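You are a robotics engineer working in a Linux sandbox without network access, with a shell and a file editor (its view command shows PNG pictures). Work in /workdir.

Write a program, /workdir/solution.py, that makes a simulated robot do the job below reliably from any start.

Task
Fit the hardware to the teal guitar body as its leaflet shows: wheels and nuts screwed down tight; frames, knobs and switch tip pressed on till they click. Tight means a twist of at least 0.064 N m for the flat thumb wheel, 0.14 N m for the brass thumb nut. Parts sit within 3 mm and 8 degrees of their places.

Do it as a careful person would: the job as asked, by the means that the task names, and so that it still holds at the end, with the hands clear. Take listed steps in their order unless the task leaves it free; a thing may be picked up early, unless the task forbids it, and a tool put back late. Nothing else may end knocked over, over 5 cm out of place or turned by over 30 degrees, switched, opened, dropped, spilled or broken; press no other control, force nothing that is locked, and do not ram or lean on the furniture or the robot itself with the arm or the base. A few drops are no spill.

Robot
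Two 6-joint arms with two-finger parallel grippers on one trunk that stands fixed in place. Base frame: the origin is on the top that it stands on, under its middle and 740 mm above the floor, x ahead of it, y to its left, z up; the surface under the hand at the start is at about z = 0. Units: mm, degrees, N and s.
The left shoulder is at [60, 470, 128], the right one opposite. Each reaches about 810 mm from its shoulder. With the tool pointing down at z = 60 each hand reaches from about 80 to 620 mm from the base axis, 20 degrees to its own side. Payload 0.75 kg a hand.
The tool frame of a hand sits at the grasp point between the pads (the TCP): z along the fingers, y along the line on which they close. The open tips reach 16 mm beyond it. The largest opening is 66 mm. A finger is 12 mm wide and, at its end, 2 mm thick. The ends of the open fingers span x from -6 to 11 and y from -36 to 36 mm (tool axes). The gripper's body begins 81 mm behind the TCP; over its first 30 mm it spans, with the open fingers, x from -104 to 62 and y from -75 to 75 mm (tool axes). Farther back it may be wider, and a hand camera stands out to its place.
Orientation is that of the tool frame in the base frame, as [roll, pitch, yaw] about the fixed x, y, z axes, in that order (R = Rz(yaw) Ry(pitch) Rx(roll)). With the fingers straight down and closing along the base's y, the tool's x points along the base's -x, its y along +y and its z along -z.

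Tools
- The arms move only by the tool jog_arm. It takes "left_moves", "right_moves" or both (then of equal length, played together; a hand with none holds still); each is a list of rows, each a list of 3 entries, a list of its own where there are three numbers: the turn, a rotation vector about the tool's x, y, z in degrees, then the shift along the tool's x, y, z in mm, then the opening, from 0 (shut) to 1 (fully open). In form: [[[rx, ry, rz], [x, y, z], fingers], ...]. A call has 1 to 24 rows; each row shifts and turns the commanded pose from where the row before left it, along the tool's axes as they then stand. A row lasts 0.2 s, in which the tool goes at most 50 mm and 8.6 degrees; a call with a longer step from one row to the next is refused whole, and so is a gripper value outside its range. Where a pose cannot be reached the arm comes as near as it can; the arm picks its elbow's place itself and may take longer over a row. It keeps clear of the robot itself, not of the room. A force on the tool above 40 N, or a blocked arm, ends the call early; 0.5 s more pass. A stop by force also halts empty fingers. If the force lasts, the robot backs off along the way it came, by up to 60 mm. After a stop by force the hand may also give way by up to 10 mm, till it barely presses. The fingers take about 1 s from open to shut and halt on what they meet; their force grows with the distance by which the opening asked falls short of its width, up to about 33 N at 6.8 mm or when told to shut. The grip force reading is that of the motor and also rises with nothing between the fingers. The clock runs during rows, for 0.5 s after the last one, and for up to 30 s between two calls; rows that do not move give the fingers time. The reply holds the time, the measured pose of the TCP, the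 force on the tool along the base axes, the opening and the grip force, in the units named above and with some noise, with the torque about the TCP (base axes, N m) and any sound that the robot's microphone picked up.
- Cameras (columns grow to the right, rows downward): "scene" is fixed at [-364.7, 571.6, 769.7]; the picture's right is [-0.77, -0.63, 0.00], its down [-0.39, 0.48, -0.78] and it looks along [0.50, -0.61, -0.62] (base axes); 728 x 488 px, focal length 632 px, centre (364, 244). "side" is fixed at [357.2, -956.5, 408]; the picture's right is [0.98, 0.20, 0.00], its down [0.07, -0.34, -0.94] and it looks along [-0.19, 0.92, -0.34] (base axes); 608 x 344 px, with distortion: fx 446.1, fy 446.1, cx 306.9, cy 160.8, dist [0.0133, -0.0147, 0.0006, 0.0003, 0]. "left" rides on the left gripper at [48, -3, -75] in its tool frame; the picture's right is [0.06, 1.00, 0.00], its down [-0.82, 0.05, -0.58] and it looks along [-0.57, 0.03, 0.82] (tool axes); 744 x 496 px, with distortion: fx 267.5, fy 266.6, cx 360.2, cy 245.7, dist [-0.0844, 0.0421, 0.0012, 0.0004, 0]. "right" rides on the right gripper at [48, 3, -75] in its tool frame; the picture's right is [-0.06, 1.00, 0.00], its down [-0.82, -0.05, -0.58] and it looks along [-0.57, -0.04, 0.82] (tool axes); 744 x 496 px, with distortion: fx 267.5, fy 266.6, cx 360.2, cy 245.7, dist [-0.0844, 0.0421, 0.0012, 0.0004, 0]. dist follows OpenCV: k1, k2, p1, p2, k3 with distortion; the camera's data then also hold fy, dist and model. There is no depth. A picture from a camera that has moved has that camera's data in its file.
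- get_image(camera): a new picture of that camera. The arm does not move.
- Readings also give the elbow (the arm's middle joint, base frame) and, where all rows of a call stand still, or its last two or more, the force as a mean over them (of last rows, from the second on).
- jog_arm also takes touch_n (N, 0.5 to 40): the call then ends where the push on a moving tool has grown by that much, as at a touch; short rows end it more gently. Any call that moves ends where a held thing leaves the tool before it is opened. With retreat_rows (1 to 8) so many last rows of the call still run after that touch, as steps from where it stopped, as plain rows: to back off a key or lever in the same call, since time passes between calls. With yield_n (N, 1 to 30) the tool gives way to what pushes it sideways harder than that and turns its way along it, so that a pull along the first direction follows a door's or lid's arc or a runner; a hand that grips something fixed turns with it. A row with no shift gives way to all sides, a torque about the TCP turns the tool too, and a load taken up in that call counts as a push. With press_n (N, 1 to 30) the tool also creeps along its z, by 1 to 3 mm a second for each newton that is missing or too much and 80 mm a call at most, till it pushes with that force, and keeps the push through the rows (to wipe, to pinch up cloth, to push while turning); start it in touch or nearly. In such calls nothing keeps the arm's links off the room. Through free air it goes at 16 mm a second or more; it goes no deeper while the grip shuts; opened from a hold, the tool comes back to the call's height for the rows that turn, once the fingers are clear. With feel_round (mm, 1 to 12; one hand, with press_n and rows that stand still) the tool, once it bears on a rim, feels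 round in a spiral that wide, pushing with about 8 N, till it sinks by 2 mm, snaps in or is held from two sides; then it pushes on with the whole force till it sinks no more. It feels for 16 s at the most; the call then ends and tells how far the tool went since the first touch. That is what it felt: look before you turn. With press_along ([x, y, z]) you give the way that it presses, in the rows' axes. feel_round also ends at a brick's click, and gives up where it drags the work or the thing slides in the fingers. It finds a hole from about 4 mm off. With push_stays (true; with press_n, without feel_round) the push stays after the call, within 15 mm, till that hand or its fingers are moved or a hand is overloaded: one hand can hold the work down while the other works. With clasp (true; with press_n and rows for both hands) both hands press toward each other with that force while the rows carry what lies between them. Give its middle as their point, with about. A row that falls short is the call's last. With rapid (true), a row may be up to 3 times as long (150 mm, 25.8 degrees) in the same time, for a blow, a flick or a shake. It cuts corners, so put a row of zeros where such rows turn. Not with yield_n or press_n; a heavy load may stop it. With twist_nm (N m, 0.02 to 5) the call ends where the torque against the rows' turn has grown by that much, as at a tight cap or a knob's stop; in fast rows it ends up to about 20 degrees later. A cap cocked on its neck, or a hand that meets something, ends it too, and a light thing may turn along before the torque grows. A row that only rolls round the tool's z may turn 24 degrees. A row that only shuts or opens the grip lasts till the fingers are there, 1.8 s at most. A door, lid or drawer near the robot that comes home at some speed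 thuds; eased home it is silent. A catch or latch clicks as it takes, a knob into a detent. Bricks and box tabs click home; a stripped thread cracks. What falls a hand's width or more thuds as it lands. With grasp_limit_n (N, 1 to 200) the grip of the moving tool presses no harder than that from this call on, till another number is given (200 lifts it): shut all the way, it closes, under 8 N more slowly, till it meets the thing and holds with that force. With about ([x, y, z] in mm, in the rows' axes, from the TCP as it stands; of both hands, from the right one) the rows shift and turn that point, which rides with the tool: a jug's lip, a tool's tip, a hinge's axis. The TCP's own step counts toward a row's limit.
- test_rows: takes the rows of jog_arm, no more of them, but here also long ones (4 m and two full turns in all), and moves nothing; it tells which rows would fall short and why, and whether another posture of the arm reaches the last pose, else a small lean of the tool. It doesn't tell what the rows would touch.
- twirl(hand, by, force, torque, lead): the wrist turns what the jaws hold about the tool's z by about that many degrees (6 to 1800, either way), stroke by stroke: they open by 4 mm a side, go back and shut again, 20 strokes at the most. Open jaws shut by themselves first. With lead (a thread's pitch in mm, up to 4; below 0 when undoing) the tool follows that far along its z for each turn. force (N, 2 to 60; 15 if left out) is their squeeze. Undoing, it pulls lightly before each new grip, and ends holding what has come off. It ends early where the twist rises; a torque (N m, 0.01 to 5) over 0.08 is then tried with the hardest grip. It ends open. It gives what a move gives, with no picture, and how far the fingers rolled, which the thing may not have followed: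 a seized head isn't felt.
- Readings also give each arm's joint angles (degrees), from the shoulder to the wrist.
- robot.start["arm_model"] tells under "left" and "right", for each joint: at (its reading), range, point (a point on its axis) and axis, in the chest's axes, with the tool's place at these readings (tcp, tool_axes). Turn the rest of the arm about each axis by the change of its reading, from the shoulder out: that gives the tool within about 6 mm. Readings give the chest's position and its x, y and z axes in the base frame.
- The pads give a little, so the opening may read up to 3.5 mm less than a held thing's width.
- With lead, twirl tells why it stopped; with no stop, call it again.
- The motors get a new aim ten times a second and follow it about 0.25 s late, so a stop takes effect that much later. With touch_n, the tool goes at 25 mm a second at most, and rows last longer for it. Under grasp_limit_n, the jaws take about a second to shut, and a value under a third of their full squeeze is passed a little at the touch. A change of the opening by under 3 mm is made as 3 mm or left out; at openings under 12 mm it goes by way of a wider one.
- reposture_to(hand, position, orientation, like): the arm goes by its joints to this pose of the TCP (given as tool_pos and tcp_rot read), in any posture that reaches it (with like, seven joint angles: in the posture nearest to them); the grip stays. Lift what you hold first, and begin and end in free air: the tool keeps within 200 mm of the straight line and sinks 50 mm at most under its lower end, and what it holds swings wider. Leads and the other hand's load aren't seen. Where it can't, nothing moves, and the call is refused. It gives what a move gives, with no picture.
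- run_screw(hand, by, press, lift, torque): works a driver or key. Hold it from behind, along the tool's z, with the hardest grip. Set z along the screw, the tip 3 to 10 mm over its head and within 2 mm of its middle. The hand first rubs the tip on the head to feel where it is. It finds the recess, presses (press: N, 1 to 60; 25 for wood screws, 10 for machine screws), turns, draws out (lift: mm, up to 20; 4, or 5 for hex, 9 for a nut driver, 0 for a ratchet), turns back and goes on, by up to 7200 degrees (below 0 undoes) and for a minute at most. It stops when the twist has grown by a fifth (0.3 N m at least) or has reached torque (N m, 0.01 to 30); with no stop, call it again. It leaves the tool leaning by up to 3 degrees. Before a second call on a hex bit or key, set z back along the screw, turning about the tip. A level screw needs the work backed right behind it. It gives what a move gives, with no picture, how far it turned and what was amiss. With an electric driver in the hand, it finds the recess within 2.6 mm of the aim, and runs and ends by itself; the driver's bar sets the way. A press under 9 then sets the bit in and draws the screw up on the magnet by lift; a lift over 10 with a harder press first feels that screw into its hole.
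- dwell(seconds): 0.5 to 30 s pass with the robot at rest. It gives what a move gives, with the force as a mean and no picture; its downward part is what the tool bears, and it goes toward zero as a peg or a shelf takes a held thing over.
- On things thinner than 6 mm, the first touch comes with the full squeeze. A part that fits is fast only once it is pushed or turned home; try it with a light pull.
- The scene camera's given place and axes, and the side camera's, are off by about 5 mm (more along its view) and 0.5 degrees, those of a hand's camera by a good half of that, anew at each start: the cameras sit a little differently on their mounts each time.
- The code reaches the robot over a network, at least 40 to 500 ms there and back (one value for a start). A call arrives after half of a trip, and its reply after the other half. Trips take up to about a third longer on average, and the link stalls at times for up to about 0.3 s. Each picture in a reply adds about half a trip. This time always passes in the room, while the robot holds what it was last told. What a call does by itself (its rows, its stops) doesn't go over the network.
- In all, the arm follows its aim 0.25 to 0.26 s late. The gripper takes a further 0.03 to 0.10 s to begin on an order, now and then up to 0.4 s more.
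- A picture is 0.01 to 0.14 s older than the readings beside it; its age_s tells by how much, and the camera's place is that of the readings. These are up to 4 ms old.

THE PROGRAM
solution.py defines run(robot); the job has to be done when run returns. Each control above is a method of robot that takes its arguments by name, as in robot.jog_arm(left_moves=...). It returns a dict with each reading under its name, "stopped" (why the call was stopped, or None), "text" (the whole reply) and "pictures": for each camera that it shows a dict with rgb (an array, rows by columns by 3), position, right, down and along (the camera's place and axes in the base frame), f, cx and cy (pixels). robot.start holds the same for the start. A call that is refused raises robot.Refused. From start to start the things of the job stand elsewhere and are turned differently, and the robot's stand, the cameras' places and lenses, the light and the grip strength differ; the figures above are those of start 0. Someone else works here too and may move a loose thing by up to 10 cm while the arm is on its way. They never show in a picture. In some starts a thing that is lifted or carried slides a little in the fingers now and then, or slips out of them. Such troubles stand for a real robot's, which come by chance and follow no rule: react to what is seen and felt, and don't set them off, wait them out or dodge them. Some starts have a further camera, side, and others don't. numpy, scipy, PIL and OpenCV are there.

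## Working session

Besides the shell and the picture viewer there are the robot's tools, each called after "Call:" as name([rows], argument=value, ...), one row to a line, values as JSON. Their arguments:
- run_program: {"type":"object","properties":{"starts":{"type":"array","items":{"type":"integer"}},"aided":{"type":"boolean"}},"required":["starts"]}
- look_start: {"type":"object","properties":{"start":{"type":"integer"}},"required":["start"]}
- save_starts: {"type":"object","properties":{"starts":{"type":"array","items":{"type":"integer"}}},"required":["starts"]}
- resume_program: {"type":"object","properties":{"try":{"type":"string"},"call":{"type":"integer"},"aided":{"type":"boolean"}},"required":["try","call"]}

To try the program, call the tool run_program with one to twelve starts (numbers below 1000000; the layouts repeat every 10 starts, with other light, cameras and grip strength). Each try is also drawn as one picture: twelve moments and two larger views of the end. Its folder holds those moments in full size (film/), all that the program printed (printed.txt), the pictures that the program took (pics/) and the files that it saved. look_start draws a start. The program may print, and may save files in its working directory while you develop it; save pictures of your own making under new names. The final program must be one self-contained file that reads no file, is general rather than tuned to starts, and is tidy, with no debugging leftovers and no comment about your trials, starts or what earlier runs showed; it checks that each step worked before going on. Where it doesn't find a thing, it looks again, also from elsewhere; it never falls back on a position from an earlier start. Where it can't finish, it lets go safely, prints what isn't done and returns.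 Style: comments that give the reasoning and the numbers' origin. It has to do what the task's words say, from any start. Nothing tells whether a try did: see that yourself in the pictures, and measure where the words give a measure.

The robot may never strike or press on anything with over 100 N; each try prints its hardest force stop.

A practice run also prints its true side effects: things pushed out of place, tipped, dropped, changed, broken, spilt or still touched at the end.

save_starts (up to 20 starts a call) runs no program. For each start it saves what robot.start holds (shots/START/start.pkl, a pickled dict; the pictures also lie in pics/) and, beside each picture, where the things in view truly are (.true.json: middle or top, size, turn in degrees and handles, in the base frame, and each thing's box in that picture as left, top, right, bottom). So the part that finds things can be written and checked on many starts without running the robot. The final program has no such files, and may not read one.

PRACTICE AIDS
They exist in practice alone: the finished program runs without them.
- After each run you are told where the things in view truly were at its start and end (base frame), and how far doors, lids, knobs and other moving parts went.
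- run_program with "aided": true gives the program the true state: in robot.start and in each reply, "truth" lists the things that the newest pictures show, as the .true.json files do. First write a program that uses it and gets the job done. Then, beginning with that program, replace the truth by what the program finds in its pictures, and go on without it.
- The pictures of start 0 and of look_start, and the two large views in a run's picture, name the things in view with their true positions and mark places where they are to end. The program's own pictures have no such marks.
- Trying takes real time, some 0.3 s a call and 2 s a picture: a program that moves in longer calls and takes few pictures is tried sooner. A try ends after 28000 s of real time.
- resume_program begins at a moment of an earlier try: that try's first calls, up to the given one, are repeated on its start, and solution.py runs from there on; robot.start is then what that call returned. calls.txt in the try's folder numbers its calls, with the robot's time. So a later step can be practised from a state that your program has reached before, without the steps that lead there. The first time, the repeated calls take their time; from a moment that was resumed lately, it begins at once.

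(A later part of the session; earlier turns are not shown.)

```bash
cd /workdir; cat src/7_find.py
```

```text
# ---------------------------------------------------------------- finding the parts

class Mosaic:
    """The edges of many pictures, laid into a plan of the bench at any height.

    Only edges that truly lie at that height fall on the same spot in all the pictures.
    """

    CELL, BLUR = 1.5, 1.6
    SLANT = 1.2   # tangent of the steepest slant at which a picture is still used

    def __init__(self, pictures):
        self.pictures = pictures
        eyes = np.array([picture.camera[:3, 3] for picture in pictures])
        self.corner = (eyes[:, :2] - eyes[:, 2:]).min(0).clip((-100, -560), None)
        far = (eyes[:, :2] + eyes[:, 2:]).max(0).clip(None, (720, 560))
        self.size = tuple(((far - self.corner) / self.CELL).astype(int))
        cells = np.stack(np.meshgrid(*[np.arange(2, n, 4) for n in self.size], indexing="ij"), -1)
        points = np.dstack([self.corner + cells * self.CELL, np.full(cells.shape[:2], 15)])
        views = sum(picture.shows(picture.pixels(points)) & self.steep(points - picture.camera[:3, 3])
                    for picture in pictures)
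        self.views = cv2.resize(views.astype(np.float32), self.size[::-1]).clip(1, None)
        edges = []
        for picture, eye in zip(pictures, eyes):
            rays, strength = copy(picture).edge_rays()   # the copy takes its blurred images with it
            steep = self.steep(rays[:, 0])
            edges.append((np.tile(eye, (steep.sum(), 1, 1)), rays[steep, :, :2] / rays[steep, :, 2:],
                          strength[steep]))
        self.eyes, self.slants, self.strengths = map(np.concatenate, zip(*edges))

    def steep(self, rays):
        return norm(rays[..., :2], axis=-1) < -self.SLANT * rays[..., 2]

    def draw(self, points, steps, weights, size):
        """Two planes with the length of the edges in each cell, by their doubled direction angle."""
        cells = np.round(points / self.CELL).astype(int)
        inside = np.all((cells >= 0) & (cells < size), axis=1)
        values = (weights * (steps @ (1, 1j)) ** 2 / (norm(steps, axis=1) + 1e-9))[inside]
        index = np.ravel_multi_index(cells[inside].T, size)
        return [np.bincount(index, part, np.prod(size)).reshape(size).astype(np.float32)
                for part in (values.real, values.imag)]

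    def plan(self, height):
        ends = self.eyes[..., :2] + self.slants * (height - self.eyes[..., 2:]) - self.corner
        planes = self.draw(ends.mean(1), ends[:, 1] - ends[:, 0], self.strengths, self.size)
        planes = [cv2.GaussianBlur(plane / self.views, (0, 0), self.BLUR / self.CELL) for plane in planes]
        return [plane / (np.hypot(*planes) / 0.4).clip(1) for plane in planes]

    def matches(self, shape, rest, period, allowed, count):
        """The poses at which a shape, lying as in rest but shifted and turned, fits the edges best."""
        points, directions = shape.contour(apply(inv(rest), (0, 0, 1e4)), smallest=8)
        points, directions = apply(rest, points), directions @ rest[:3, :3].T
        height = np.percentile(points[:, 2], 60)
        top = np.abs(points[:, 2] - height) < (3.5 if lean(rest) < 0.1 else 9)
        points, directions = points[top], directions[top]
        across = points[:, :2] / np.abs(points[:, :2]).max(0)
        sides = np.eye(4)[np.c_[across, -across].argmax(1)]
        radius = norm(points[:, :2], axis=1).max()
        half, planes, found = int(radius / self.CELL) + 2, self.plan(height), []
        for yaw in np.arange(0, max(period, 1e-3), min(3.5 / radius, 0.26)):
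            at, along = (apply(turn(2, yaw), a)[:, :2] for a in (points, directions))
            pattern = self.draw(at + half * self.CELL, along, 1 / len(at), (2 * half + 1,) * 2)
            score = sum(cv2.filter2D(a, -1, b, borderType=cv2.BORDER_CONSTANT) for a, b in zip(planes, pattern))
            peaks = np.argwhere((score > 0.1) & (score >= 0.9 * cv2.dilate(score, np.ones((5, 5)))))
            peaks = peaks[allowed(self.corner + peaks * self.CELL)]
            # One long edge can outdo a small part, so the two weakest of its four sides count.
            wanted = (along @ (1, 1j)) ** 2
            uv = (peaks[:, None] + at / self.CELL)[..., ::-1]
            each = lookup(planes[0], uv) * wanted.real + lookup(planes[1], uv) * wanted.imag
            merit = np.sort(each @ sides / sides.sum(0).clip(1), axis=1)[:, :2].mean(1)
            found += [(merit[i], self.corner + peaks[i] * self.CELL, yaw) for i in np.argsort(-merit)[:200]]
        chosen = []
        for merit, at, yaw in sorted(found, key=lambda f: -f[0]):
            # A part on its side looks much the same from either end, so both ends get a chance.
            if len(chosen) < count and all(norm(at - other) > 9 or abs(wrap(yaw - turned)) > 0.45 * period > 1.5
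                                           for other, turned in chosen):
                chosen.append((at, yaw))
        return [standing(*at, 0, yaw) @ rest for at, yaw in chosen]


def shown(picture, shape, T):
    """The share of a shape's edges that a picture can show."""
    points = shape.contour(apply(inv(T), picture.camera[:3, 3]))[0]
    seen = apply(inv(picture.camera) @ T, points)
    return np.mean((seen[:, 2] > 15) & picture.shows(picture.project(seen)))


def appraise(pictures, shape, T):
    """Fit a shape in each of the nearest pictures that show it: its pose, mean support and the fits."""
    centre = apply(T, corner_points(shape).mean(0))
    near = sorted(pictures, key=lambda picture: norm(picture.camera[:3, 3] - centre))[:8]
    fits = []
    for picture in [picture for picture in near if shown(picture, shape, T) > 0.75][:4]:
        picture = picture.window(apply(T, corner_points(shape)))
        # Away from the guitar, where the arms were surveyed, a picture's pose is some mm off.
        start = search([picture], shape, [T], grid((5, 1), (5, 1), (0, 1)), keep=1)[0]
        fits.append((picture, fit([picture], shape, start, (2, 2, 0.7, 0.01, 0.01, 0.07), (),
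                                  (3, 2, 1.5), pivot=shift(*centre))))
    if not fits:
        return T, 0.0, []
    weights = np.array([f.support for _, f in fits]) + 1e-3
    step = np.average([to_vector(inv(T) @ f.pose) for _, f in fits], 0, weights ** 4)
    return T @ from_vector(step), weights.mean(), fits


def tint(picture, shape, T):
    """A shape's colour against the wood round it, as logarithms: brightness, and blue over red."""
    rims = corner_points(shape)
    centre = rims.mean(0)
    inside = picture.pixels(apply(T, centre + 0.75 * (rims - centre)))
    around = picture.pixels(apply(T, centre) + along_circle(norm(rims - centre, axis=1).max() + 12, 0)[0])
    rgb, wood = (lookup(picture.fine, uv[picture.shows(uv) | ~picture.shows(uv).any()]) + 3
                 for uv in (inside, around))
    rgb = np.log(rgb / np.median(wood, 0))
    return np.percentile(rgb.mean(1), 35), np.median(rgb[:, 2] - rgb[:, 0])


def colour_gap(kind, fits):
    """How unlike the kind a fitted thing looks."""
    if kind.shape is PICKUP:
        # Glare can make a black cover bright, but never over half as bright as its steel poles.
        poles = np.array([points.mean(0) for points, _ in PICKUP.marks])
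        cover, steel = ([np.median(lookup(picture.fine, picture.pixels(apply(f.pose, points)))) + 3
                         for picture, f in fits] for points in (poles * (0, 1, 1), poles))
        return float((np.mean(np.divide(cover, steel)) > 0.7) != (kind is SILVER_PICKUP))
    tints = np.array([tint(picture, kind.shape, f.pose) for picture, f in fits])
    if kind is SWITCH_TIP:
        # Cream lies between the wood (0 to 0.06) and steel (over 0.4).
        return 3 * abs(np.median(tints[:, 1]) - kind.colour[1]) + (tints[:, 0].max() < 0.15)
    # Glare bleaches brass, so the yellowest view counts.
    return (0.3 * abs(tints[:, 0].mean().clip(BLACK[0], SILVER[0]) - kind.colour[0])
            + abs(tints[:, 1].min().clip(-0.3, 0.4) - np.clip(kind.colour[1], -0.3, 0.4)))


def teal_share(kind, fits):
    """How much of a fitted thing is the guitar's lacquer, seen between things that stand on it."""
    rims = corner_points(kind.shape)
    inner = rims + 0.25 * (rims.mean(0) - rims)
    rgb = np.vstack([lookup(picture.fine, picture.pixels(apply(f.pose, inner))) for picture, f in fits])
    return np.mean(tealness(*rgb.T) > 0.8)


def rests(kind, odd):
    """The ways in which a part may lie: its pose, the turn after which it looks the same, its floor.

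    The odd ones are on the guitar, turned over, and half on a rack's edge.
    """
    usual, period = np.eye(4), 0 if kind.spins == ROUND else 2 * np.pi / kind.spins
    if kind is SWITCH_TIP:
        usual, period = lying(kind), 2 * np.pi
    if not odd:
        return [(shift(z=z) @ usual, period, min(z, BOARD)) for z in {0, BOARD, BOARD + kind.perch}]
    # A small part that does not roll may also come to lie on the frames and the pickguard, or on
    # the pickups and the tailpiece.
    tops = BODY_HEIGHT + np.array((0, 10, 16) if period == 0 else (0,))
    ways = [(shift(z=z) @ usual, period, z) for z in tops]
    if kind.spins == ROUND and kind.height > 5:
        other, period = (np.eye(4), 0) if kind is SWITCH_TIP else (lying(kind), 2 * np.pi)
        ways += [(shift(z=z) @ other, period, z) for z in (0, BOARD, BODY_HEIGHT)]
        for angle in (-20, 20) if kind is SWITCH_TIP else (18, 32):
            tipped = turn(0, angle * DEG) @ usual
            ways.append((shift(z=-underside(kind, tipped)) @ tipped, 2 * np.pi, BOARD))
    return ways


def spot(picture, kind, T, reach, floors):
    """Fit a part that lies within reach of the pose T, in a picture from close by.

    floors are the heights of what it may lie on; with more than one it may also be tilted.
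    """
    centre, upright = shift(*middle(kind, T)), lean(T) < 8 * DEG
    if kind.spins < ROUND:
        fans = [np.arange(-0.6 * reach, 0.6 * reach + 1, 2)]
    elif upright:
        fans = [[0]]
    else:
        fan = np.arange(-90, 90, 10) if reach > 5 else np.zeros(1)
        fans = [fan, fan + 180]
    lifts = np.subtract(floors, underside(kind, T)) if reach > 5 else [0]
    spin = 1e-4 if kind.spins == ROUND and upright else 0.1

    def refit(P, tilt):
        for _ in range(2):
            found = fit([picture], kind.shape, P, (4, 4, 1.2, tilt, tilt, spin), pivot=shift(*middle(kind, P)))
            if upright and tilt < 0.1:
                break
            P = found.pose
        return found

    def merit(found):
        # A part on its side looks much the same from either end, so turning it takes clear proof.
        return found.support - 0.1 * (found.pose[:3, 2] @ T[:3, 2] < np.cos(35 * DEG))

    starts = []
    for fan in fans:
        poses = [shift(z=z) @ centre @ turn(2, yaw * DEG) @ inv(centre) @ T for yaw in fan for z in lifts]
        starts += search([picture], kind.shape, poses, grid((reach, 0.8), (reach, 0.8), (0, 1)), keep=5)
    best = max((refit(start, 0.01) for start in starts), key=merit)
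    if len(floors) > 1 and best.support < 0.75:
        tilted = max((refit(start, 0.2) for start in starts), key=merit)
        return tilted if merit(tilted) > merit(best) + 0.15 else best
    return best


def squared(kind, grip):
    """A part's pose in the tool's axes once the jaws have squared it up and centred it."""
    centre, axis = apply(grip, (0, 0, kind.grip)), grip[:3, 2]
    across = grip[:3, 0] * np.sign(grip[1, 0]) if kind.spins < ROUND else (0, 1, 0) - axis[1] * axis
    righting = Rotation.align_vectors([(0, 1, 0)], [across])[0].as_matrix()
    return pose(righting, centre * (1, 0, 1)) @ shift(*-centre) @ grip


def spot_in_hand(pictures, kind, grip):
    """Fit a held part, in the tool's axes.  It can only slide down, or turn about the closing line."""
    down = -pictures[-1].tool[2, :3]
    pads = shift(*PAD) @ turn(1, np.arctan2(down[0], down[2]))
    pictures = [copy(picture) for picture in pictures]
    for picture in pictures:
        picture.camera = picture.arm.mount
    spread = np.array([0.7, 0.3, 1.6, 0.015, 0.03, 0.1 if kind is PICKGUARD else 0.015])
    best = fit(pictures, kind.shape, grip, spread, pivot=pads)
    if best.support < 0.9:
        poses = [pads @ turn(1, a * DEG) @ inv(pads) @ grip for a in range(-24, 25, 4)]
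        far = max((fit(pictures, kind.shape, T, spread * (2, 1, 1, 1, 3, 1), pivot=pads)
                   for T in search(pictures, kind.shape, poses, grid((9, 0.7), (0, 1), (9, 0.7)))),
                  key=lambda f: f.support)
        if far.support > best.support + max(0.08, 0.4 * (1 - best.support)):
            best = far
    if kind.shape is PICKUP:
        # Glare shifts the rounded edges of a cover by up to 2 mm; the poles in its top are sharp.
        return best._replace(pose=fit(pictures, POLES, best.pose, spread, (), (3, 2, 1.5), pads).pose)
    return best


def spot_seated(picture, step, place, others):
    """Fit a part at its place: home, or caught higher up, level or tipped."""
    kind, heights = step.kind, np.arange(0, step.entry - step.seat + 2, 3)
    home = fit([picture], kind.shape, place, (1, 1, 2, 0.04, 0.04, 0.03), others)
    if home.support > 0.9 * kind.clarity:
        return home
    angles = (-16, -8, 8, 16) if kind.height < kind.width else ()   # a tall part would have toppled
    tips = [np.eye(4)] + [turn(axis, angle * DEG) for axis in (0, 1) for angle in angles]
    poses = [shift(z=z) @ place @ tip for z in heights for tip in tips]
    caught = max((fit([picture], kind.shape, T, (2, 2, 2, 0.1, 0.1, 0.05), others)
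                  for T in search([picture], kind.shape, poses, grid((4, 1), (4, 1), (0, 1)), keep=5)),
                 key=lambda f: f.support)
    return caught if caught.support > home.support + 0.15 else home


def spot_body(picture, body, fitted, others, reach=0):
    """Fit the body near a pose.  fitted are the parts on it, in its axes; others may hide some of it."""
    # From close by little of the outline shows, and that alone would let the fit slide along it.
    whole, starts = Assembly(BODY, fitted), [body]
    if reach:
        starts += search([picture], whole, [body @ turn(2, a * DEG) for a in range(-4, 5)],
                         grid((reach, 1), (reach, 1), (0, 1)), blur=1.5, keep=2)
    return max((fit([picture], whole, T, (3, 3, 2, 0.01, 0.01, 0.02), others, (5, 3, 2, 1.5))
                for T in starts), key=lambda f: f.support)


def spot_body_roughly(picture, start, others=()):
    return fit([picture], BODY, start, [10] * 3 + [0.07] * 3, others, (16, 12, 8, 5, 3, 2, 1.5))


def disc(radius, at):
    return along_circle(radius, 0, at)[0][:, :2]


class Part:
    def __init__(self, kind, pose):
        self.kind, self.pose = kind, pose


class Bench:
    """What is known to be where."""

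    def __init__(self, arms, body):
        self.body, self.loose, self.done, self.racks = body, [], [], {}
        self.doubted = []   # the parts that seemed to be somewhere from afar, but not from close by
        # Till the leaflet has been found, all the bench behind the guitar is left alone.
        self.card, self.card_margin = standing(*apply(body, (175, 60, 0))[:2], 0), 90
        octagon = 110 * np.c_[np.cos((np.arange(8) + 0.5) * np.pi / 4), np.sin((np.arange(8) + 0.5) * np.pi / 4)]
        # The robot's trunk and the arms' feet, and the other jobs that lie left and right of this one.
        self.fixtures = [(75, disc(48, (0, 0))), (500, disc(30, (-15, 0))),
                         (40, rectangle(1000, 400, (300, 675))), (300, rectangle(300, 400, (660, 700))),
                         (100, rectangle(1000, 300, (300, -750)))]
        for arm in arms:
            self.fixtures += [(14, octagon + arm.shoulder[:2]), (300, disc(66, arm.shoulder[:2]))]

    def seat(self, step, body=None):
        return (self.body if body is None else body) @ standing(*step.at, step.seat, step.yaw)

    def fitted(self, body=None, without=None):
        return [(step.kind.shape, self.seat(step, body)) for step in self.done if step is not without]

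    def spare(self, kind):
        return [part for part in self.loose if part.kind is kind]

    def doubts(self, kind, T):
        return sum(part.kind is kind and norm(middle(kind, T) - middle(kind, part.pose)) < 10
                   for part in self.doubted)

    def slab(self):
        return BODY_HEIGHT, apply(self.body, body_outline(6)[0])[:, :2]

    def terrain(self, without=None, racks=True):
        things = [(BODY, self.body)] + self.fitted()
        things += [(part.kind.shape, part.pose) for part in self.loose if part is not without]
        things += [(rack if racks else Shape(rack.solids[:1]), T) for rack, T in self.racks.items()]
        found = [column for thing in things for column in columns(*thing)]
        found.append(self.slab())
        # The leaflet leans back as a staircase; the wall stands 400 mm behind the body's origin.
        for depth in range(0, 160, 10):
            strip = rectangle(200 - depth, CARD_WIDTH + 2 * self.card_margin, (100 + depth / 2, 0))
            found.append(((depth + 15) * np.tan(CARD_SLOPE), apply(self.card, np.c_[strip, np.zeros(4)])[:, :2]))
        found.append((500, rectangle(400, 1800, (self.body[0, 3] + 600, 0))))
        return Terrain(self.fixtures + found)

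    def find_card(self, pictures):
        starts = [self.card @ turn(2, yaw * DEG) @ turn(1, -CARD_SLOPE) for yaw in np.arange(-9, 10, 1.5)]
        best = max((fit(pictures, CARD, T, (20, 20, 2, 0.003, 0.003, 0.1), pivot=shift(*T[:3, 3]), reaches=(8, 5, 3, 2))
                    for T in search(pictures, CARD, starts, grid((75, 3), (120, 3), (0, 1)), blur=2.5)),
                   key=lambda f: f.support)
        if best.support > 0.35:
            self.card, self.card_margin = standing(*best.pose[:2, 3], 0, heading(best.pose)), 10

    def floors(self, part):
        """The heights at which a part may lie: at a rack it may be beside it, on its board or perched."""
        floor, terrain = underside(part.kind, part.pose), self.terrain(without=part, racks=False)
        rims = apply(part.pose, corner_points(part.kind.shape))
        heights = [z for z in {0, BOARD, BOARD + part.kind.perch}
                   if terrain.at(terrain.offers(min(z, BOARD)), rims).any() and abs(z - floor) < 9]
        return heights or [floor]

    def missing(self, kind):
        return sum(step.kind is kind and step not in self.done for step in STEPS) - len(self.spare(kind))

    def find_parts(self, pictures):
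        """Find the racks in the pictures, and add the missing parts that they show to the loose ones."""
        if not pictures:
            return
        for part in list(self.loose):
            # One that someone has moved, or that a finger has pushed aside, is found anew.
            _, support, fits = appraise(pictures, part.kind.shape, part.pose)
            if len(fits) > 2 and support < 0.55 * part.kind.clarity:
                note('   gone', part.kind.name, fmt(part.pose), round(support / part.kind.clarity, 2))   #D
                self.loose.remove(part)
        mosaic = Mosaic(pictures)
        for rack in (WHEEL_RACK, RING_RACK):
            self.find_rack(rack, mosaic)
        for odd in (False, True):
            for kind in KINDS:
                if self.missing(kind) > 0:
                    self.find_kind(kind, mosaic, odd)

    def find_rack(self, rack, mosaic):
        terrain = self.terrain(racks=False)
        for T in mosaic.matches(rack, np.eye(4), np.pi, lambda at: terrain.at(terrain.heights, at) < 25, 2):
            T, support, fits = appraise(mosaic.pictures, rack, T)
            note('   rack', fmt(T), round(support, 2), len(fits))   #D
            clear = np.median(terrain.at(terrain.near, apply(T, rack.solids[0].top[0]))) < 10
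            if clear and support > (0.75 if rack in self.racks else 0.62):
                self.racks[rack] = standing(*T[:2, 3], 0, heading(T))
                return

    def known(self):
        """A height map of the posts and the known parts, grown by 5 mm: no other part can be in them."""
        things = [(BODY, self.body)] + self.fitted() + [(part.kind.shape, part.pose) for part in self.loose]
        parts = Terrain([column for thing in things for column in columns(*thing)])
        return parts.grown(parts.heights, 5)

    def find_kind(self, kind, mosaic, odd):
        terrain, known, found = self.terrain(racks=False), self.known(), []
        bare = Terrain([self.slab()] + [columns(rack, T)[0] for rack, T in self.racks.items()])
        for rest, period, floor in rests(kind, odd):
            allowed = (bare if floor in (BOARD, BODY_HEIGHT) else terrain).offers(floor)
            grounds = [floor]   # what may be under it
            if floor == BOARD and (len(self.racks) < 2 or underside(kind, rest) < 1):
                grounds.append(0)   # it is on a rack that has not been found, or half on one
            if floor == BOARD and len(self.racks) < 2:
                allowed |= terrain.offers(0)
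            allowed &= known < floor + 3.5   # a part may lie on something as flat as the switch ring
            count = 14 if kind is SWITCH_TIP and not odd else 6   # the tip has few edges to stand out by
            for T in mosaic.matches(kind.shape, rest, period, lambda at: terrain.at(allowed, at), count):
                T, support, fits = appraise(mosaic.pictures, kind.shape, T)
                # From afar a true part has three quarters of its clarity or more, other things about 0.6.
                merit = support / kind.clarity - 0.2 * max(self.doubts(kind, T) - 1, 0)
                if merit > 0.68:
                    gap = colour_gap(kind, fits) if floor < BODY_HEIGHT else 1.5 * teal_share(kind, fits)
                    # At a wrong height the pictures disagree about where it is.
                    scatter = norm(np.std([middle(kind, f.pose) for _, f in fits], 0))
                    # At a rack's edge both heights fit, and the rack's outline has to decide.
                    under = bare.at(bare.heights, apply(T, corner_points(kind.shape)))
                    merit -= 0.15 * (floor <= BOARD and BOARD * (np.mean(under > 0) > 0.3) not in grounds)
                    note('   cand', kind.name, fmt(T), round(merit, 2), round(gap, 2), round(scatter, 1), len(fits))   #D
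                    found += [(merit - gap / 2 - scatter / 20, T)] if gap < 0.55 else []
        for _, T in sorted(found, key=lambda f: -f[0]):
            rims = apply(T, corner_points(kind.shape))
            inside = terrain.at(known, np.vstack([rims.mean(0), rims])) > rims[:, 2].min() + 4.5
            if self.missing(kind) > 0 and inside.mean() < 0.5 and not inside[0]:
                self.loose.append(Part(kind, T))
                known = self.known()
```

```bash
cd /workdir; cat src/8_job.py
```

```text
# ---------------------------------------------------------------- the job

# Body points, camera yaws and distances for the survey; each arm looks at its own half.
SURVEY_VIEWS = {
    "right": [((0, -40), 45, 260), ((0, -70), 100, 200), ((-70, -60), 0, 190), ((30, -60), 60, 165),
              ((-80, -90), 130, 165)],
    "left": [((0, 110), -45, 260), ((0, 90), -100, 200), ((-60, 110), 0, 190), ((50, 120), -60, 165),
             ((-60, 100), -130, 165)]}
ASTRAY = 5.0          # a hand that is this far to the side of its aim has slid off the post
STROKE = 160 * DEG    # the last joint turns this far each way, 20 degrees short of its stops
# The twist reading holds 0.09 to 0.14 N m of friction; beyond that, these leave more than is asked.
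TIGHT = {THUMB_WHEEL: 0.25, THUMB_NUT: 0.31}


def level(T):
    return standing(*T[:2, 3], BODY_HEIGHT, heading(T))


def over_seat(step, height):
    """The pose, in the body's axes, of a step's part with its underside at this height."""
    return standing(*step.at, height, step.yaw)


class Job:
    def __init__(self, robot):
        self.robot, self.bench = robot, None
        self.sounds = []
        self.arms = [Arm(robot, side, self.sounds) for side in ("right", "left")]
        self.arm = self.arms[0]   # the one at work
        self.body = None          # the body's pose in its last picture
        # The kind of part that it holds, that part's pose in the tool's axes and its width between the jaws.
        self.held = self.grip = self.span = None
        self.taken_at = None      # where that part was when the jaws shut on it
        self.offers = 0           # how often the part has been brought to its place in this grip
        self.placed = False       # whether the present step's part is on its post or in its cavity
        self.thread = None        # the angle that a part which has caught its thread has yet to turn
        self.lost = None          # the point at which a part went missing, till it is looked for

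    # -------- getting about and looking

    def go(self, arm, T):
        """Travel with one arm, after the other has made way."""
        terrain = self.bench.terrain()
        if arm is not self.arm:
            travel(self.arm, terrain, parking(self.arm))
        self.arm = arm
        load = apply(self.grip, corner_points(self.held.shape)) if self.held else np.zeros((0, 3))
        travel(arm, terrain, T, load)

    def view(self, arm, point, distance, yaw=0.0, pitch=0.0):
        """A list with a picture of the point, which is empty if the arm cannot get to see it."""
        if not self.held:
            arm.opening = FULL_OPENING
        try:
            if arm is not self.arm:
                self.go(self.arm, parking(self.arm))
            self.go(arm, viewpoint(arm, self.bench.terrain(), np.array(point, float), distance, yaw, pitch))
        except NoWay:
            return []
        return [arm.look()]

    def survey(self):
        """Find the cameras' mounts, the body, the joints' offsets and the leaflet."""
        for arm in self.arms:
            self.arm, arm.offsets = arm, np.zeros(6)
            first = find_mount(arm.snap(), arm.told_mount, arm.width)
            arm.follow([parking(arm)])
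            second = find_mount(arm.snap(), arm.told_mount, arm.width)
            arm.mount, support = max(first, second, key=lambda found: found[1])
            note(arm.side, 'mount', round(first[1], 2), round(second[1], 2), fv(inv(first[0]) @ second[0]))   #D
            if support < 0.4:
                raise Trouble(f"the {arm.side} hand's camera does not show its fingers")
        survey = Survey(self.arms, search_body(Picture(self.robot.get_image(camera="scene")["pictures"]["scene"])))
        self.bench = Bench(self.arms, survey.body)
        card_views = []
        for arm in self.arms:
            sights = 0
            for at, yaw, distance in SURVEY_VIEWS[arm.side] * 2:
                for picture in self.view(arm, apply(survey.body, (*at, 0)), distance, yaw * DEG):
                    found = spot_body_roughly(picture, survey.body if sights else search_body(picture))
                    if found.support > 0.7:
                        survey.add(arm, picture, found)
                        self.bench.body, sights = level(survey.body), sights + 1
                    else: note('survey', arm.side, fv(inv(survey.body) @ found.pose), round(found.support, 2))   #D
                if sights == len(SURVEY_VIEWS[arm.side]):
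                    break
            if sights < 2:
                raise Trouble(f"the {arm.side} hand's camera does not find the guitar")
            side = np.sign(arm.shoulder[1])
            card_views += self.view(arm, (survey.body[0, 3] + 240, 90 * side, 90), 330, -20 * DEG * side, -35 * DEG)
        for picture in card_views:
            picture.arm.locate(picture)
        self.bench.find_card(card_views)
        note('body', fmt(self.bench.body), 'card', fmt(self.bench.card), [arm.offsets / DEG for arm in self.arms])   #D

    def find_body(self):
        """Look for the body anew, from high over where it was."""
        for yaw in np.array([45, 100, 0]) * DEG * -np.sign(self.arm.shoulder[1]):
            for picture in self.view(self.arm, self.bench.body[:3, 3], 280, yaw):
                start = search_body(picture)
                found = spot_body_roughly(picture, start, self.bench.fitted(start))
                note('find body', fmt(found.pose), round(found.support, 2))   #D
                if found.support > 0.6:
                    self.bench.body = level(found.pose)
                    return

    def scan(self, yaw=0.0, distance=240):
        """Pictures of the bench on both sides of the guitar, and between it and the trunk."""
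        pictures = []
        for arm in sorted(self.arms, key=lambda arm: arm is not self.arm):
            side = np.sign(arm.shoulder[1])
            row = [(x, 305 * side - 25) for x in range(610, 0, -65)]
            for at in row + [(70, 170 * side), (140, 130 * side), (110, 50 * side)]:
                pictures += self.view(arm, (*at, 0), distance, -yaw * side, 15 * DEG)
        return pictures

    def look_around(self, point, radius=50):
        """Pictures from all round a point, with the nearer arm."""
        arm = min(self.arms, key=lambda arm: norm(arm.shoulder - point))
        ring = np.array([(1, 0), (0, 1), (-1, 0), (0, -1), (0, 0)]) * radius + point[:2]
        return [picture for i, at in enumerate(ring)
                for picture in self.view(arm, (*at, 0), 215, (i % 3 - 1) * 30 * DEG, 10 * DEG)]

    def seek(self, kind):
        """Find the missing parts of a kind: first where one was lost, then all over."""
        bench, point = self.bench, self.lost
        searches = [lambda: self.look_around(bench.body[:3, 3], 90) + self.scan(),
                    lambda: self.scan(50 * DEG, 200)]
        if point is not None:
            searches[:0] = [lambda: self.look_around(point), lambda: self.look_around(point, 120)]
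        for search_there in searches:
            pictures = search_there()
            for picture in pictures: keep(picture, 'seek', side=picture.arm.side)   #D
            bench.find_parts(pictures)
            self.lost = None
            note('seek', kind.name, [fmt(part.pose) for part in bench.spare(kind)], truth_of(kind))   #D
            if not bench.missing(kind):
                break
        if not bench.spare(kind):
            raise Stuck("it is nowhere to be seen")

    # -------- taking up and putting down

    def forget(self, part):
        """Have a part looked for anew, where it last was."""
        self.bench.loose.remove(part)
        self.lost = middle(part.kind, part.pose)

    def plan(self, step):
        """The spare part that is easiest to bring to a step's place, and its next transfer."""
        options = [(plan(self.arms, self.bench, part, step), part) for part in self.bench.spare(step.kind)]
        way, part = min(options, key=lambda option: option[0].cost)
        if not np.isfinite(way.cost):
            way = plan_shove(self.arms, self.bench, part)
        if way is None:
            self.forget(part)
            raise Stuck("it lies where no hand can take it")
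        note('plan', part.kind.name, way.arm.side, round(way.cost, 1), fmt(part.pose), 'tool', fmt(way.pick @ DOWN), way.purpose, way.purpose != 'fit' and fmt(way.goal) or '')   #D
        return part, way

    def fetch(self, step):
        """Get a part into a hand that can fit it, with new grips on the way if need be."""
        for _ in range(10):
            if self.lost is not None or not self.bench.spare(step.kind):
                self.seek(step.kind)
            part, way = self.plan(step)
            if not self.grasp(part, way):
                continue
            if way.purpose == "shove":
                self.shove(way)
                continue
            self.arm.move(shift(z=30) @ self.arm.tool, 8)
            self.check_grip()
            if way.purpose == "fit":
                return
            self.put_down([way.goal])
        raise Trouble("it could not be got into a hand")

    def grasp(self, part, way):
        """Shut the fingers on a part; False if a close look calls for a new plan."""
        arm, kind, bench = way.arm, part.kind, self.bench
        part.pose, hold = way.start, inv(way.start) @ way.pick
        arm.opening = way.opening
        self.go(arm, shift(z=PICK_RISE) @ way.pick)
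        floors = bench.floors(part)
        # The scan's pictures place a part to 10 mm, this hand's first one to 1 mm.
        for reach in (14, 3):
            picture = arm.look()
            found = spot(picture, kind, part.pose, reach, floors)
            note('spot', fv(inv(part.pose) @ found.pose), 'z %.1f' % underside(kind, found.pose), round(found.support / kind.clarity, 2), found.count, truth_of(kind, found.pose))   #D
            crop(picture, [(kind.shape, found.pose)], middle(kind, found.pose), 'spot', P=found.pose)   #D
            # A long part that has been moved lengthwise still half matches, and so does one in deep
            # shadow; the latter is found at the same spot again.  A circle matches a third at most.
            circle = kind.spins == ROUND and lean(found.pose) < 8 * DEG
            if found.support < (0.52 if circle or bench.doubts(kind, part.pose) else 0.75) * kind.clarity:
                bench.doubted.append(part)
                self.forget(part)
                return False
            turned, part.pose = norm(to_vector(inv(part.pose) @ found.pose)[3:]), found.pose
            if turned > 12 * DEG or not (arm.reaches(part.pose @ hold) and arm.allows(part.pose @ hold)):
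                return False
            if reach > 3:
                arm.move(shift(z=22) @ part.pose @ hold)
        # From here on the fingers may move it, so after any trouble it has to be looked for.
        self.forget(part)
        arm.ease(part.pose @ hold)
        note('at grip', arm.miss(part.pose @ hold))   #D
        self.shut(kind, part.pose, way.span, way.opening if way.purpose == "shove" else way.span + 3)
        note('shut', arm.width, arm.miss(part.pose @ hold))   #D
        self.lost, self.offers = None, 0
        return True

    def shut(self, kind, T, span, widest):
        self.arm.set_fingers(0)
        self.held, self.grip, self.span = kind, squared(kind, inv(self.arm.tool) @ T), span
        self.taken_at = self.arm.tool @ self.grip
        self.check_grip()
        if self.arm.width > widest:
            self.let_go()
            raise Trouble("the fingers have caught something else")

    def holding(self):
        """The pads give by up to 3.5 mm; jaws that are closer than that hold nothing."""
        return self.arm.width > max(self.span - 5, self.span / 2)

    def check_grip(self):
        if not self.holding():
            raise Trouble("it is not between the fingers")

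    def shove(self, way):
        """Draw a pinched part across the bench, just clear of it, and let it go there."""
        arm, start = self.arm, self.arm.tool
        end = shift(*way.goal[:3, 3] - way.start[:3, 3]) @ start
        up, over = shift(z=4) @ start, shift(z=4) @ end
        try:
            arm.follow([up] + arm.line(over, 8, up) + [end], touching=True)
            note('shoved', arm.miss(end), arm.force, arm.width)   #D
        finally:   # a pinch is no grip to go on with
            self.lost = apply(arm.tool, PAD)
            self.let_go()

    def see_held(self, pictures):
        """Add a picture to those of the held part, and fit its pose between the fingers in all."""
        self.check_grip()
        pictures.append(self.arm.look())
        found = spot_in_hand(pictures, self.held, self.grip)
        note('in hand', fv(shift(*-PAD) @ found.pose @ inv(self.grip) @ shift(*PAD)), round(found.support, 2), found.count, 'w', self.arm.width)   #D
        if norm(middle(self.held, found.pose) - middle(self.held, self.grip)) > 2:   # it has slid
            self.grip = found.pose
        return found

    def suiting(self, goals, rise):
        """Of these poses for the held part and all their spins, the one that suits its grip best."""
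        kind = self.held
        goals = np.concatenate([spun(kind, goal) for goal in goals])
        cost, _ = effort(self.arm, self.bench.terrain(), kind, goals @ inv(self.grip), kind.width + SHUT_GAP, rise)
        return goals[cost.argmin()] if np.isfinite(cost.min()) else None

    def put_down(self, spots=()):
        """Put the held part on the bench, at one of these spots if the grip allows."""
        arm, kind = self.arm, self.held
        self.grip = self.see_held([]).pose
        goal = self.suiting(spots, PICK_RISE) if spots else None
        if goal is None:
            free = free_spots(self.bench.terrain(), kind)
            goal = self.suiting(free, PICK_RISE)
        if goal is None:
            # It has turned too far in the fingers to be laid flat, so it is set on its lowest corner.
            hanging = pose((DOWN @ self.grip)[:3, :3])
            goal = self.suiting([shift(*T[:2, 3], -underside(kind, hanging)) @ hanging for T in free], PICK_RISE)
        if goal is None:
            raise Trouble("there is no place to put it down")
        self.go(arm, shift(z=30) @ goal @ inv(self.grip))
        self.grip = self.see_held([]).pose
        for height in (20, 13, 6):
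            arm.move(shift(z=height) @ goal @ inv(self.grip))
        sunk = arm.lower(goal @ inv(self.grip), 12)
        note('put down', fmt(goal), 'sunk %.1f' % sunk)   #D
        self.bench.loose.append(Part(kind, shift(*arm.miss(goal @ inv(self.grip))[:2]) @ goal))
        self.let_go()

    def let_go(self):
        arm = self.arm
        arm.relax()
        arm.set_fingers(max(arm.width + 1.5, self.span) + RELEASE_GAP)
        self.held = None
        arm.move(shift(z=35) @ arm.tool, 8)

    # -------- fitting

    def see_place(self, picture, step, seat, hiding, reach=0):
        """Where a picture shows the pose seat, which is in the body's axes."""
        body = self.body
        found = spot_body(picture, body, self.bench.fitted(np.eye(4)), hiding, reach)
        note('  body', fv(inv(body @ seat) @ found.pose @ seat), round(found.support, 2), found.count)   #D
        if found.support < 0.5:
            crop(picture, [(BODY, found.pose)], found.pose[:3, 3], 'nobody') if 0 else keep(picture, 'nobody', B=body)   #D
            self.find_body()
            raise Trouble("the guitar is not where it was")
        self.body, self.bench.body = found.pose, level(found.pose)
        if step.kind is not CREAM_FRAME or self.placed:
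            return self.body @ seat
        # A frame has to go over its pickup, which has a millimetre of play in its cavity.
        pickup = self.body @ seat @ shift(z=-CAVITY_DEPTH)
        found = fit([picture], PICKUP, pickup, (0.7, 0.7, 0.1, 0.003, 0.003, 0.02), hiding, (3, 2, 1.5))
        note('  pickup', fv(inv(pickup) @ found.pose), round(found.support, 2))   #D
        return found.pose @ shift(z=CAVITY_DEPTH)

    def align(self, step):
        """Bring the held part over its place; returns its pose when seated.

        Part and place are measured in one picture, so the arm's own errors drop out.
        """
        arm, above = self.arm, step.entry - step.seat
        self.offers += 1
        goal = self.suiting([self.bench.seat(step)], above + HOVERS[0])
        if goal is None or self.offers > 3:
            self.put_down()
            raise Trouble("the grip does not suit the place")
        self.body, seat = self.bench.body, inv(self.bench.body) @ goal
        self.go(arm, shift(z=above + HOVERS[0]) @ goal @ inv(self.grip))
        pictures = []
        for height in HOVERS:
            found = self.see_held(pictures)
            picture, hiding = pictures[-1], [(step.kind.shape, pictures[-1].tool @ found.pose)]
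            goal = self.see_place(picture, step, seat, hiding, 12 if height == HOVERS[0] else 0)
            if height in (HOVERS[0], HOVERS[-1]): crop(picture, hiding + [(BODY, self.body)] + self.bench.fitted(self.body), middle(step.kind, hiding[0][1]), 'align', P=hiding[0][1], B=self.body, G=self.grip)   #D
            # A part on a thread has to turn about the hand's own axis.
            askew = step.finish == "screw" and lean(DOWN @ found.pose) > 5 * DEG
            if found.support < 0.6 * step.kind.clarity or askew or not arm.reaches(goal @ inv(found.pose)):
                self.put_down()
                raise Trouble("it has turned in the fingers")
            if height > HOVERS[-1]:
                arm.move(shift(z=above + HOVERS[len(pictures)]) @ goal @ inv(found.pose))
        self.grip = found.pose
        return goal

    def insert(self, step, goal):
        """Lower the held part onto its post or into its cavity, till it rests."""
        arm, depth = self.arm, step.entry - step.rest
        entry = shift(z=step.entry - step.seat) @ goal @ inv(self.grip)
        deepest = depth + (3 if step.finish == "press" else 5)
        self.sounds.clear()
        arm.ease(shift(z=3) @ entry, heights=(0,), tolerance=(0.9, 0.9, 2.5))
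        note('hover', arm.miss(entry))   #D
        sunk = arm.lower(entry, deepest)
        # A part's height between the fingers is known to 3 mm, which is all that a nut sinks.
        needed = depth - 3.5
        if step.kind is PICKGUARD:
            needed = depth - 2      # on one pin alone it gets half way
        elif step.finish == "press" or step.kind is SWITCH_RING:
            needed = 0.4 * depth    # well on its way; the fingertips may meet the body before the ring does
        if sunk < min(needed, 3.5) or (sunk < 1.5 and self.offers > 1):
            needed += min(sunk, 0)
            arm.feel()
            note('felt', arm.miss(entry), arm.force)   #D
            if norm(arm.miss(entry)[:2]) < ASTRAY:
                sunk = arm.lower(shift(*arm.miss(entry)[:2]) @ entry, deepest)
        note('lowered', arm.miss(entry), 'of %.1f' % depth, truth_of(step.kind, goal))   #D
        self.check_grip()
        beside = norm(arm.miss(entry)[:2]) > ASTRAY or (sunk > deepest and step.finish != "press")
        if sunk < needed or beside:
            raise Trouble("it did not go onto its place")
        self.placed = True

    def regrip(self, step):
        """Take hold of a part on its post, from straight above; on a thread, turned back for a full stroke."""
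        arm, kind = self.arm, step.kind
        seat = over_seat(step, step.rest if self.thread is None else step.seat + max(self.thread, 0) / (2 * np.pi))
        hold = shift(z=kind.grip) @ DOWN @ shift(*-PAD)
        # Any wider, the fingers would sweep the frame beside a wheel.
        opening = kind.width + (8 if kind is THUMB_WHEEL else 13)
        if self.held:
            arm.relax()
            arm.set_fingers(opening)
            self.held = None
            arm.roll(-STROKE - arm.q[5], self.grip[0, 3])
        else:
            self.body, hold = self.bench.body, turn(2, ACROSS) @ hold
            tools, roll = spun(kind, self.body @ seat) @ hold, -STROKE * (step.finish == "screw")
            costs = {arm: strain(arm, tools, 25) + np.abs(arm.angles(tools)[:, 5] - roll) for arm in self.arms}
            arm = min(costs, key=lambda arm: costs[arm].min())
            arm.opening = opening
            self.go(arm, shift(z=25) @ tools[costs[arm].argmin()])
        place = self.see_place(arm.look(), step, seat, [(kind.shape, self.body @ seat)], 6)
        spin = heading(inv(place) @ arm.tool @ inv(hold))
        place = place @ turn(2, spin if kind.spins == ROUND else spin - wrap(spin, np.pi))
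        # From the pads' edge, 3 mm off their middle, the fingers walk off the part under load.
        off = apply(inv(place @ hold) @ arm.tool, PAD) - PAD
        note('regrip', off, truth_of(kind, place))   #D
        if np.any(np.abs(off) > (2, 2.5, 2)):
            arm.follow([shift(z=z) @ place @ hold for z in (12, 24, 24, 20) if z > -off[2] - 5])
            arm.ease(place @ hold)
            note('  again', apply(inv(place @ hold) @ arm.tool, PAD) - PAD)   #D
        self.shut(kind, place, kind.width, kind.width + 3)

    def clicked(self):
        """A catch snaps as it takes and pops as it lets go."""
        sounds = re.findall("snap|click|pop", " ".join(self.sounds))
        return bool(sounds) and sounds[-1] != "pop"

    def press(self, step):
        """Push harder and harder till the part clicks; if it does not, once more in a new grip."""
        for last_try in (False, True):
            if not self.held:
                self.regrip(step)
            arm, start = self.arm, self.arm.tool
            # From about 28 N on, a part only slides in the fingers.
            for force in range(12, 29, 4):
                if self.clicked() or arm.force[2] > 28:
                    break
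                arm.push(shift(z=arm.miss(start)[2]) @ start, force)
                note('push', force, arm.miss(start), arm.force, arm.width, self.sounds)   #D
            if last_try and not self.clicked():
                self.placed = False
                break
            self.let_go()
            if self.clicked():
                return
        raise Trouble("it did not click")

    def stroke(self, step, angle, **options):
        """Turn the part by up to this angle, with a new grip if need be; False if the twist stops it."""
        # Fingers that slip walk off the part; those that hold stay within 4 mm.
        if (not self.held or STROKE - self.arm.q[5] < min(angle, 70 * DEG)
                or norm((self.arm.tool @ self.grip - self.taken_at)[:2, 3]) > 4.5):
            self.regrip(step)
        arm, before = self.arm, self.arm.q[5]
        free = arm.roll(min(angle, STROKE - before), self.grip[0, 3], **options)
        self.thread -= arm.q[5] - before
        self.check_grip()
        return free

    def catch_thread(self, step):
        """Give the part its first turn before letting go of it, and try it with a light pull."""
        if not self.held:
            self.regrip(step)
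        arm, before = self.arm, self.arm.q[5]
        arm.roll(STROKE - before, self.grip[0, 3], twist_nm=0.1)
        if arm.tug():
            self.placed = False
            raise Trouble("it has not caught its thread")
        self.thread = (step.rest - step.seat) * 2 * np.pi - (arm.q[5] - before)

    def screw(self, step):
        """Turn a part down its thread, which has a pitch of 1 mm, and tighten it."""
        if self.thread is None:
            self.catch_thread(step)
        # Fast strokes overshoot, so they end 30 degrees before the seat; the twist stop is a guard.
        for _ in range(12):
            if self.thread < 35 * DEG:
                break
            free = self.stroke(step, self.thread - 30 * DEG, twist_nm=0.1)
            note('stroke left %.0f tw %.2f w %.1f' % (self.thread / DEG, self.arm.twist, self.arm.width), self.arm.force, truth_of(step.kind, self.arm.tool))   #D
            if not free and self.thread < np.pi:
                break
        twists, doubted = [0, 0], False
        for _ in range(150):
            self.stroke(step, 3 * DEG)
            twists.append(self.arm.twist)
            # A single reading is noisy by 0.05 N m.
            if max(twists[-1] - 0.05, np.mean(twists[-3:])) > TIGHT[step.kind]:
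                note('tight %.0f' % (self.thread / DEG), np.array(twists[-12:]), self.arm.width, 'x %.1f' % self.grip[0, 3], truth_of(step.kind, self.arm.tool))   #D
                self.let_go()
                # Long before the seat, the twist may come from a finger that has caught on something.
                if self.thread < 200 * DEG or doubted:
                    return
                twists, doubted = [0, 0], True
        note('not tight', np.array(twists))   #D
        self.placed = not self.arm.tug()
        raise Trouble("it does not get tight")

    def examine(self, step):
        """Whether a step's part lies at its place, as seen from up to four sides.

        If not, it is put among the loose parts where it is seen, or else counted as lost.
        """
        kind, seat, seen = step.kind, over_seat(step, step.seat), []
        for yaw in (None, 70, -70, 0):
            self.body = self.bench.body
            point = middle(kind, self.body @ seat)
            for picture in [self.arm.look()] if yaw is None else self.view(self.arm, point, 150, yaw * DEG):
                place = self.see_place(picture, step, seat, [(kind.shape, self.body @ seat)], 6)
                found = spot_seated(picture, step, place, self.bench.fitted(self.body))
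                off = inv(place) @ found.pose
                note('inspect', fv(off), round(found.support / kind.clarity, 2), found.count, truth_of(kind, place))   #D
                crop(picture, [(kind.shape, found.pose)], middle(kind, found.pose), 'done', P=found.pose, B=self.body)   #D
                if found.support > 0.7 * kind.clarity:
                    # A single picture gives the height to 2.5 mm and the tilt to 3 degrees.
                    rims = corner_points(kind.shape)
                    rises = apply(off, rims)[:, 2] - rims[:, 2] - (step.rest - step.seat)
                    if (norm(off[:2, 3]) < 3 and off[2, 3] > -4 and rises.mean() < 2.5 and rises.max() < 5
                            and lean(off) < 6 * DEG):
                        self.lost = None
                        return True
                    seen.append(found)
        if seen:
            self.bench.loose.append(Part(kind, max(seen, key=lambda found: found.support).pose))
        self.lost = None if seen else point
        return False

    def mount(self, step):
        """Carry out a step, or go on with it from where trouble cut it short."""
        note('=====', STEPS.index(step), step.kind.name, self.held and 'held' or '', self.placed and 'placed' or '')   #D
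        if not self.placed and self.lost is not None and norm(self.lost[:2] - self.bench.seat(step)[:2, 3]) < 25:
            self.placed = self.examine(step)
        if not self.placed:
            self.thread = None
            if not self.held:
                self.fetch(step)
            self.insert(step, self.align(step))
        if step.finish == "press":
            self.press(step)
        elif step.finish == "screw":
            self.screw(step)
        else:
            if self.held:
                self.let_go()
            self.placed = self.examine(step)
            if not self.placed:
                raise Trouble("it does not sit in its place")
        self.bench.done.append(step)
        self.placed, self.thread, self.lost = False, None, None

    def back_off(self):
        """After trouble, get the hand clear: with its part, if it has one that is not yet in place."""
        arm = self.arm
        arm.relax()
        if self.held and not self.holding():
            self.placed, self.lost = False, apply(arm.tool, PAD)
        if self.held and (self.placed or not self.holding()):
            self.let_go()
        elif arm.reaches(shift(z=30) @ arm.tool):
            arm.move(shift(z=30) @ arm.tool, 8)

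    def persist(self, action, attempts):
        """Do something, again and again if it meets with trouble."""
        used = 0
        while True:
            try:
                if used:
                    self.back_off()
                return action()
            except Trouble as trouble:
                note('TROUBLE', trouble)   #D
                used += trouble.weight
                if used >= attempts:
                    raise

    def withdraw(self):
        """End with empty hands, clear of the work."""
        if self.held:
            self.back_off()
        if self.held:
            self.put_down()
        if self.bench:
            self.go(self.arm, parking(self.arm))

    def run(self):
        steps = list(STEPS)
        try:
            self.persist(self.survey, 3)
            self.persist(lambda: self.bench.find_parts(self.scan()), 3)
            note('missing', [kind.name for kind in KINDS if self.bench.missing(kind)])   #D
            while steps:
                self.persist(lambda: self.mount(steps[0]), 14)
                steps.pop(0)
        except Trouble as trouble:
            print(f"Stopped at the {steps[0].kind.name}: {trouble}.")
            print("Not fitted:", ", ".join(step.kind.name for step in steps))
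        try:
            self.persist(self.withdraw, 3)
        except Trouble as trouble:
            print(f"The hand is not clear: {trouble}.")


def run(robot):
    Job(robot).run()
```

```bash
cd /workdir; cat tmp/sub.py; cat src/3_models.py | sed -n 60,155p
```

```text
import os; os.chdir('/workdir')
def sub(p,*pairs):
    s=open(p).read()
    for a,b in zip(pairs[::2],pairs[1::2]):
        if isinstance(a,tuple):
            i=s.index(a[0]); j=s.index(a[1],i) if a[1] else len(s); s=s[:i]+b+s[j:]
        else:
            assert a in s,a; s=s.replace(a,b)
    open(p,'w').write(s)


BODY = body_shape()


# ---------------------------------------------------------------- the parts
# A part's frame has its origin in the middle of its underside, z up and y along its length.

def washer_shape(radius, height, hole, edges="top foot sides"):
    return Shape([Cylinder(radius, 0, height, edges=edges)],
                 [along_circle(hole, height)], [along_circle(hole, 0)])


def plate_shape(corners, height, hole, holes, edges="top foot sides", marks=()):
    return Shape([Prism(corners, 0, height, edges)],
                 [along_circle(hole, height, at) for at in holes] + list(marks),
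                 [along_circle(hole, 0, at) for at in holes])


def frame_shape():
    outer, inner, height = (47.2, 90), (39.6, 71.6), 9
    bars = [Prism(rectangle(3.8, 90, (side * 21.7, 0)), 0, height, "") for side in (-1, 1)]
    bars += [Prism(rectangle(47.2, 9.2, (0, side * 40.4)), 0, height, "") for side in (-1, 1)]
    return Shape(bars, [along_edges(rectangle(*size), z)
                        for size in (outer, inner) for z in (0, height)])


POLES = Shape([Prism(rectangle(37.5, 69.6), 0, 34, "")],
              [along_circle(2.35, 34, (x, y)) for x in (-9, 9) for y in np.linspace(-25.4, 25.4, 6)])
PICKUP = Shape([Prism(rectangle(37.5, 69.6), 0, 34)], POLES.marks)
FRAME = frame_shape()
WHEEL = washer_shape(9.5, 6, 2.85)
NUT = washer_shape(9.5, 11.7, 3.2)
RING = washer_shape(17.4, 3, 6.45, "top")
BRIDGE = plate_shape(rectangle(13.7, 89.7), 11, 3.2, [(0, -37), (0, 37)])
TAILPIECE = plate_shape(rectangle(18.7, 103.7), 12, 3.7, [(0, -41), (0, 41)])
GUARD = plate_shape([(18.1, -50), (18.1, 50), (-10.9, 50), (-22.9, 35.7), (-13.1, -38), (-1.2, -50)],
                    3, 3.7, [(5.1, -30), (-0.9, 34)], "top")
KNOB = Shape([Cylinder(12.6, 0, 13), Cylinder(11, 13, 15.7, edges="top")], [], [along_circle(3.3, 0)])
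TIP = Shape([Cylinder(6.3, 0, 16.5, edges="foot sides"),
             Cone(6.3, 16.5, 21, edges="top sides", top_radius=3.55)], [], [along_circle(2.3, 0)])

# width lies between the jaws and grip is the pads' height over the underside.  spins counts the
# turns about z that leave a part the same; a round one is tried in 24.  colour is what tint()
# gives for it, clarity is the share of its edges that a close picture shows as a rule, and perch
# is its height over the board of its rack.
Kind = namedtuple("Kind", "name shape width length height grip spins colour clarity perch")
ROUND = 24
SILVER, BLACK, YELLOW = (0.4, 0.45), (-0.7, 0.45), (0.1, -0.6)
PICKGUARD = Kind("pickguard", GUARD, 36, 100, 3, 2, 1, SILVER, 0.95, 8)
BLACK_TAILPIECE = Kind("tailpiece", TAILPIECE, 18.7, 103.7, 12, 7.5, 2, BLACK, 0.85, 0)
SILVER_PICKUP = Kind("silver pickup", PICKUP, 37.5, 69.6, 34, 27, 2, SILVER, 0.7, 0)
BLACK_PICKUP = Kind("black pickup", PICKUP, 37.5, 69.6, 34, 27, 2, BLACK, 0.85, 0)
CREAM_FRAME = Kind("pickup frame", FRAME, 47.2, 90, 9, 8.5, 2, (-0.15, 0.05), 0.8, 0)
SILVER_BRIDGE = Kind("bridge", BRIDGE, 13.7, 89.7, 14, 7.5, 2, SILVER, 0.85, 0)
SWITCH_RING = Kind("switch ring", RING, 34.8, 34.8, 3, 3, ROUND, BLACK, 0.75, 8)
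BLACK_KNOB = Kind("black knob", KNOB, 25.2, 25.2, 15.7, 7.5, ROUND, BLACK, 0.72, 0)
GOLD_KNOB = Kind("gold knob", KNOB, 25.2, 25.2, 15.7, 7.5, ROUND, YELLOW, 0.72, 0)
THUMB_WHEEL = Kind("thumb wheel", WHEEL, 19, 19, 6, 4.5, ROUND, SILVER, 0.85, 6)
THUMB_NUT = Kind("thumb nut", NUT, 19, 19, 11.7, 7, ROUND, YELLOW, 0.9, 0)
SWITCH_TIP = Kind("switch tip", TIP, 12.6, 12.6, 21, 11, ROUND, (0.4, 0.25), 0.82, 0)
# Large things are sought first, as a small shape can match a piece of one.
KINDS = [PICKGUARD, BLACK_TAILPIECE, SILVER_PICKUP, BLACK_PICKUP, CREAM_FRAME, SILVER_BRIDGE,
         SWITCH_RING, BLACK_KNOB, GOLD_KNOB, THUMB_WHEEL, THUMB_NUT, SWITCH_TIP]

# A rack shows by its board.  That looks the same when turned round, so pegs are put at both ends.
BOARD = 6
WHEEL_RACK = Shape([Prism(rectangle(168, 105), 0, BOARD, "top")]
                   + [Cylinder(2.5, BOARD, 18, (x, y), "") for x in (-59, 0, 59) for y in (-27.5, 27.5)]
                   + [Cylinder(2.5, BOARD, 18, (x, 0), "") for x in (-57, 57)])
RING_RACK = Shape([Prism(rectangle(190, 52), 0, BOARD, "top"), Prism(rectangle(158, 16), BOARD, 13, "")])

# The leaflet's card has its origin in the middle of its foot and x up its face.
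CARD_WIDTH, CARD_LENGTH, CARD_SLOPE = 420, 304, 60 * DEG
CARD = Shape([Prism(rectangle(CARD_LENGTH, CARD_WIDTH, (CARD_LENGTH / 2, 0)), -1, 0, "top")])


# ---------------------------------------------------------------- the leaflet's steps
# Heights are of a part's underside over the body's top: entry where it first meets its post or
# cavity, rest where it stops without being pressed or turned, seat where it ends.

Step = namedtuple("Step", "kind at yaw entry rest seat finish")
ACROSS = np.pi / 2
STEPS = [
    Step(SILVER_PICKUP, NECK_CAVITY, ACROSS, 0, -CAVITY_DEPTH, -CAVITY_DEPTH, None),
    Step(BLACK_PICKUP, BRIDGE_CAVITY, ACROSS, 0, -CAVITY_DEPTH, -CAVITY_DEPTH, None),
    *[Step(CREAM_FRAME, at, ACROSS, 16.3, 1, 0, "press") for at in (NECK_CAVITY, BRIDGE_CAVITY)],
    *[Step(THUMB_WHEEL, at, 0, BRIDGE_POST.top, 7.5, 4.5, "screw") for at in BRIDGE_POSTS],
    Step(BLACK_TAILPIECE, (0, -94), ACROSS, TAIL_STUD.top, 3.6, 3.6, None),
    Step(SILVER_BRIDGE, (0, -46), ACROSS, BRIDGE_POST.top, 10.3, 10.3, None),
    *[Step(THUMB_NUT, at, 0, TAIL_STUD.top, 21.6, 15.6, "screw") for at in TAIL_STUDS],
    Step(SWITCH_RING, SWITCH, 0, SWITCH_LEVER.shoulder, 0, 0, None),
    Step(PICKGUARD, (-73.1, 100), 0, GUARD_PIN.top, 7.5, 7.5, None),
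    Step(SWITCH_TIP, SWITCH, 0, SWITCH_LEVER.top, 8.3, 7.5, "press"),
    *[Step(BLACK_KNOB, at, 0, POT.top, 3.3, 2.5, "press") for at in POTS[2:]],
    *[Step(GOLD_KNOB, at, 0, POT.top, 3.3, 2.5, "press") for at in POTS[:2]]]
```

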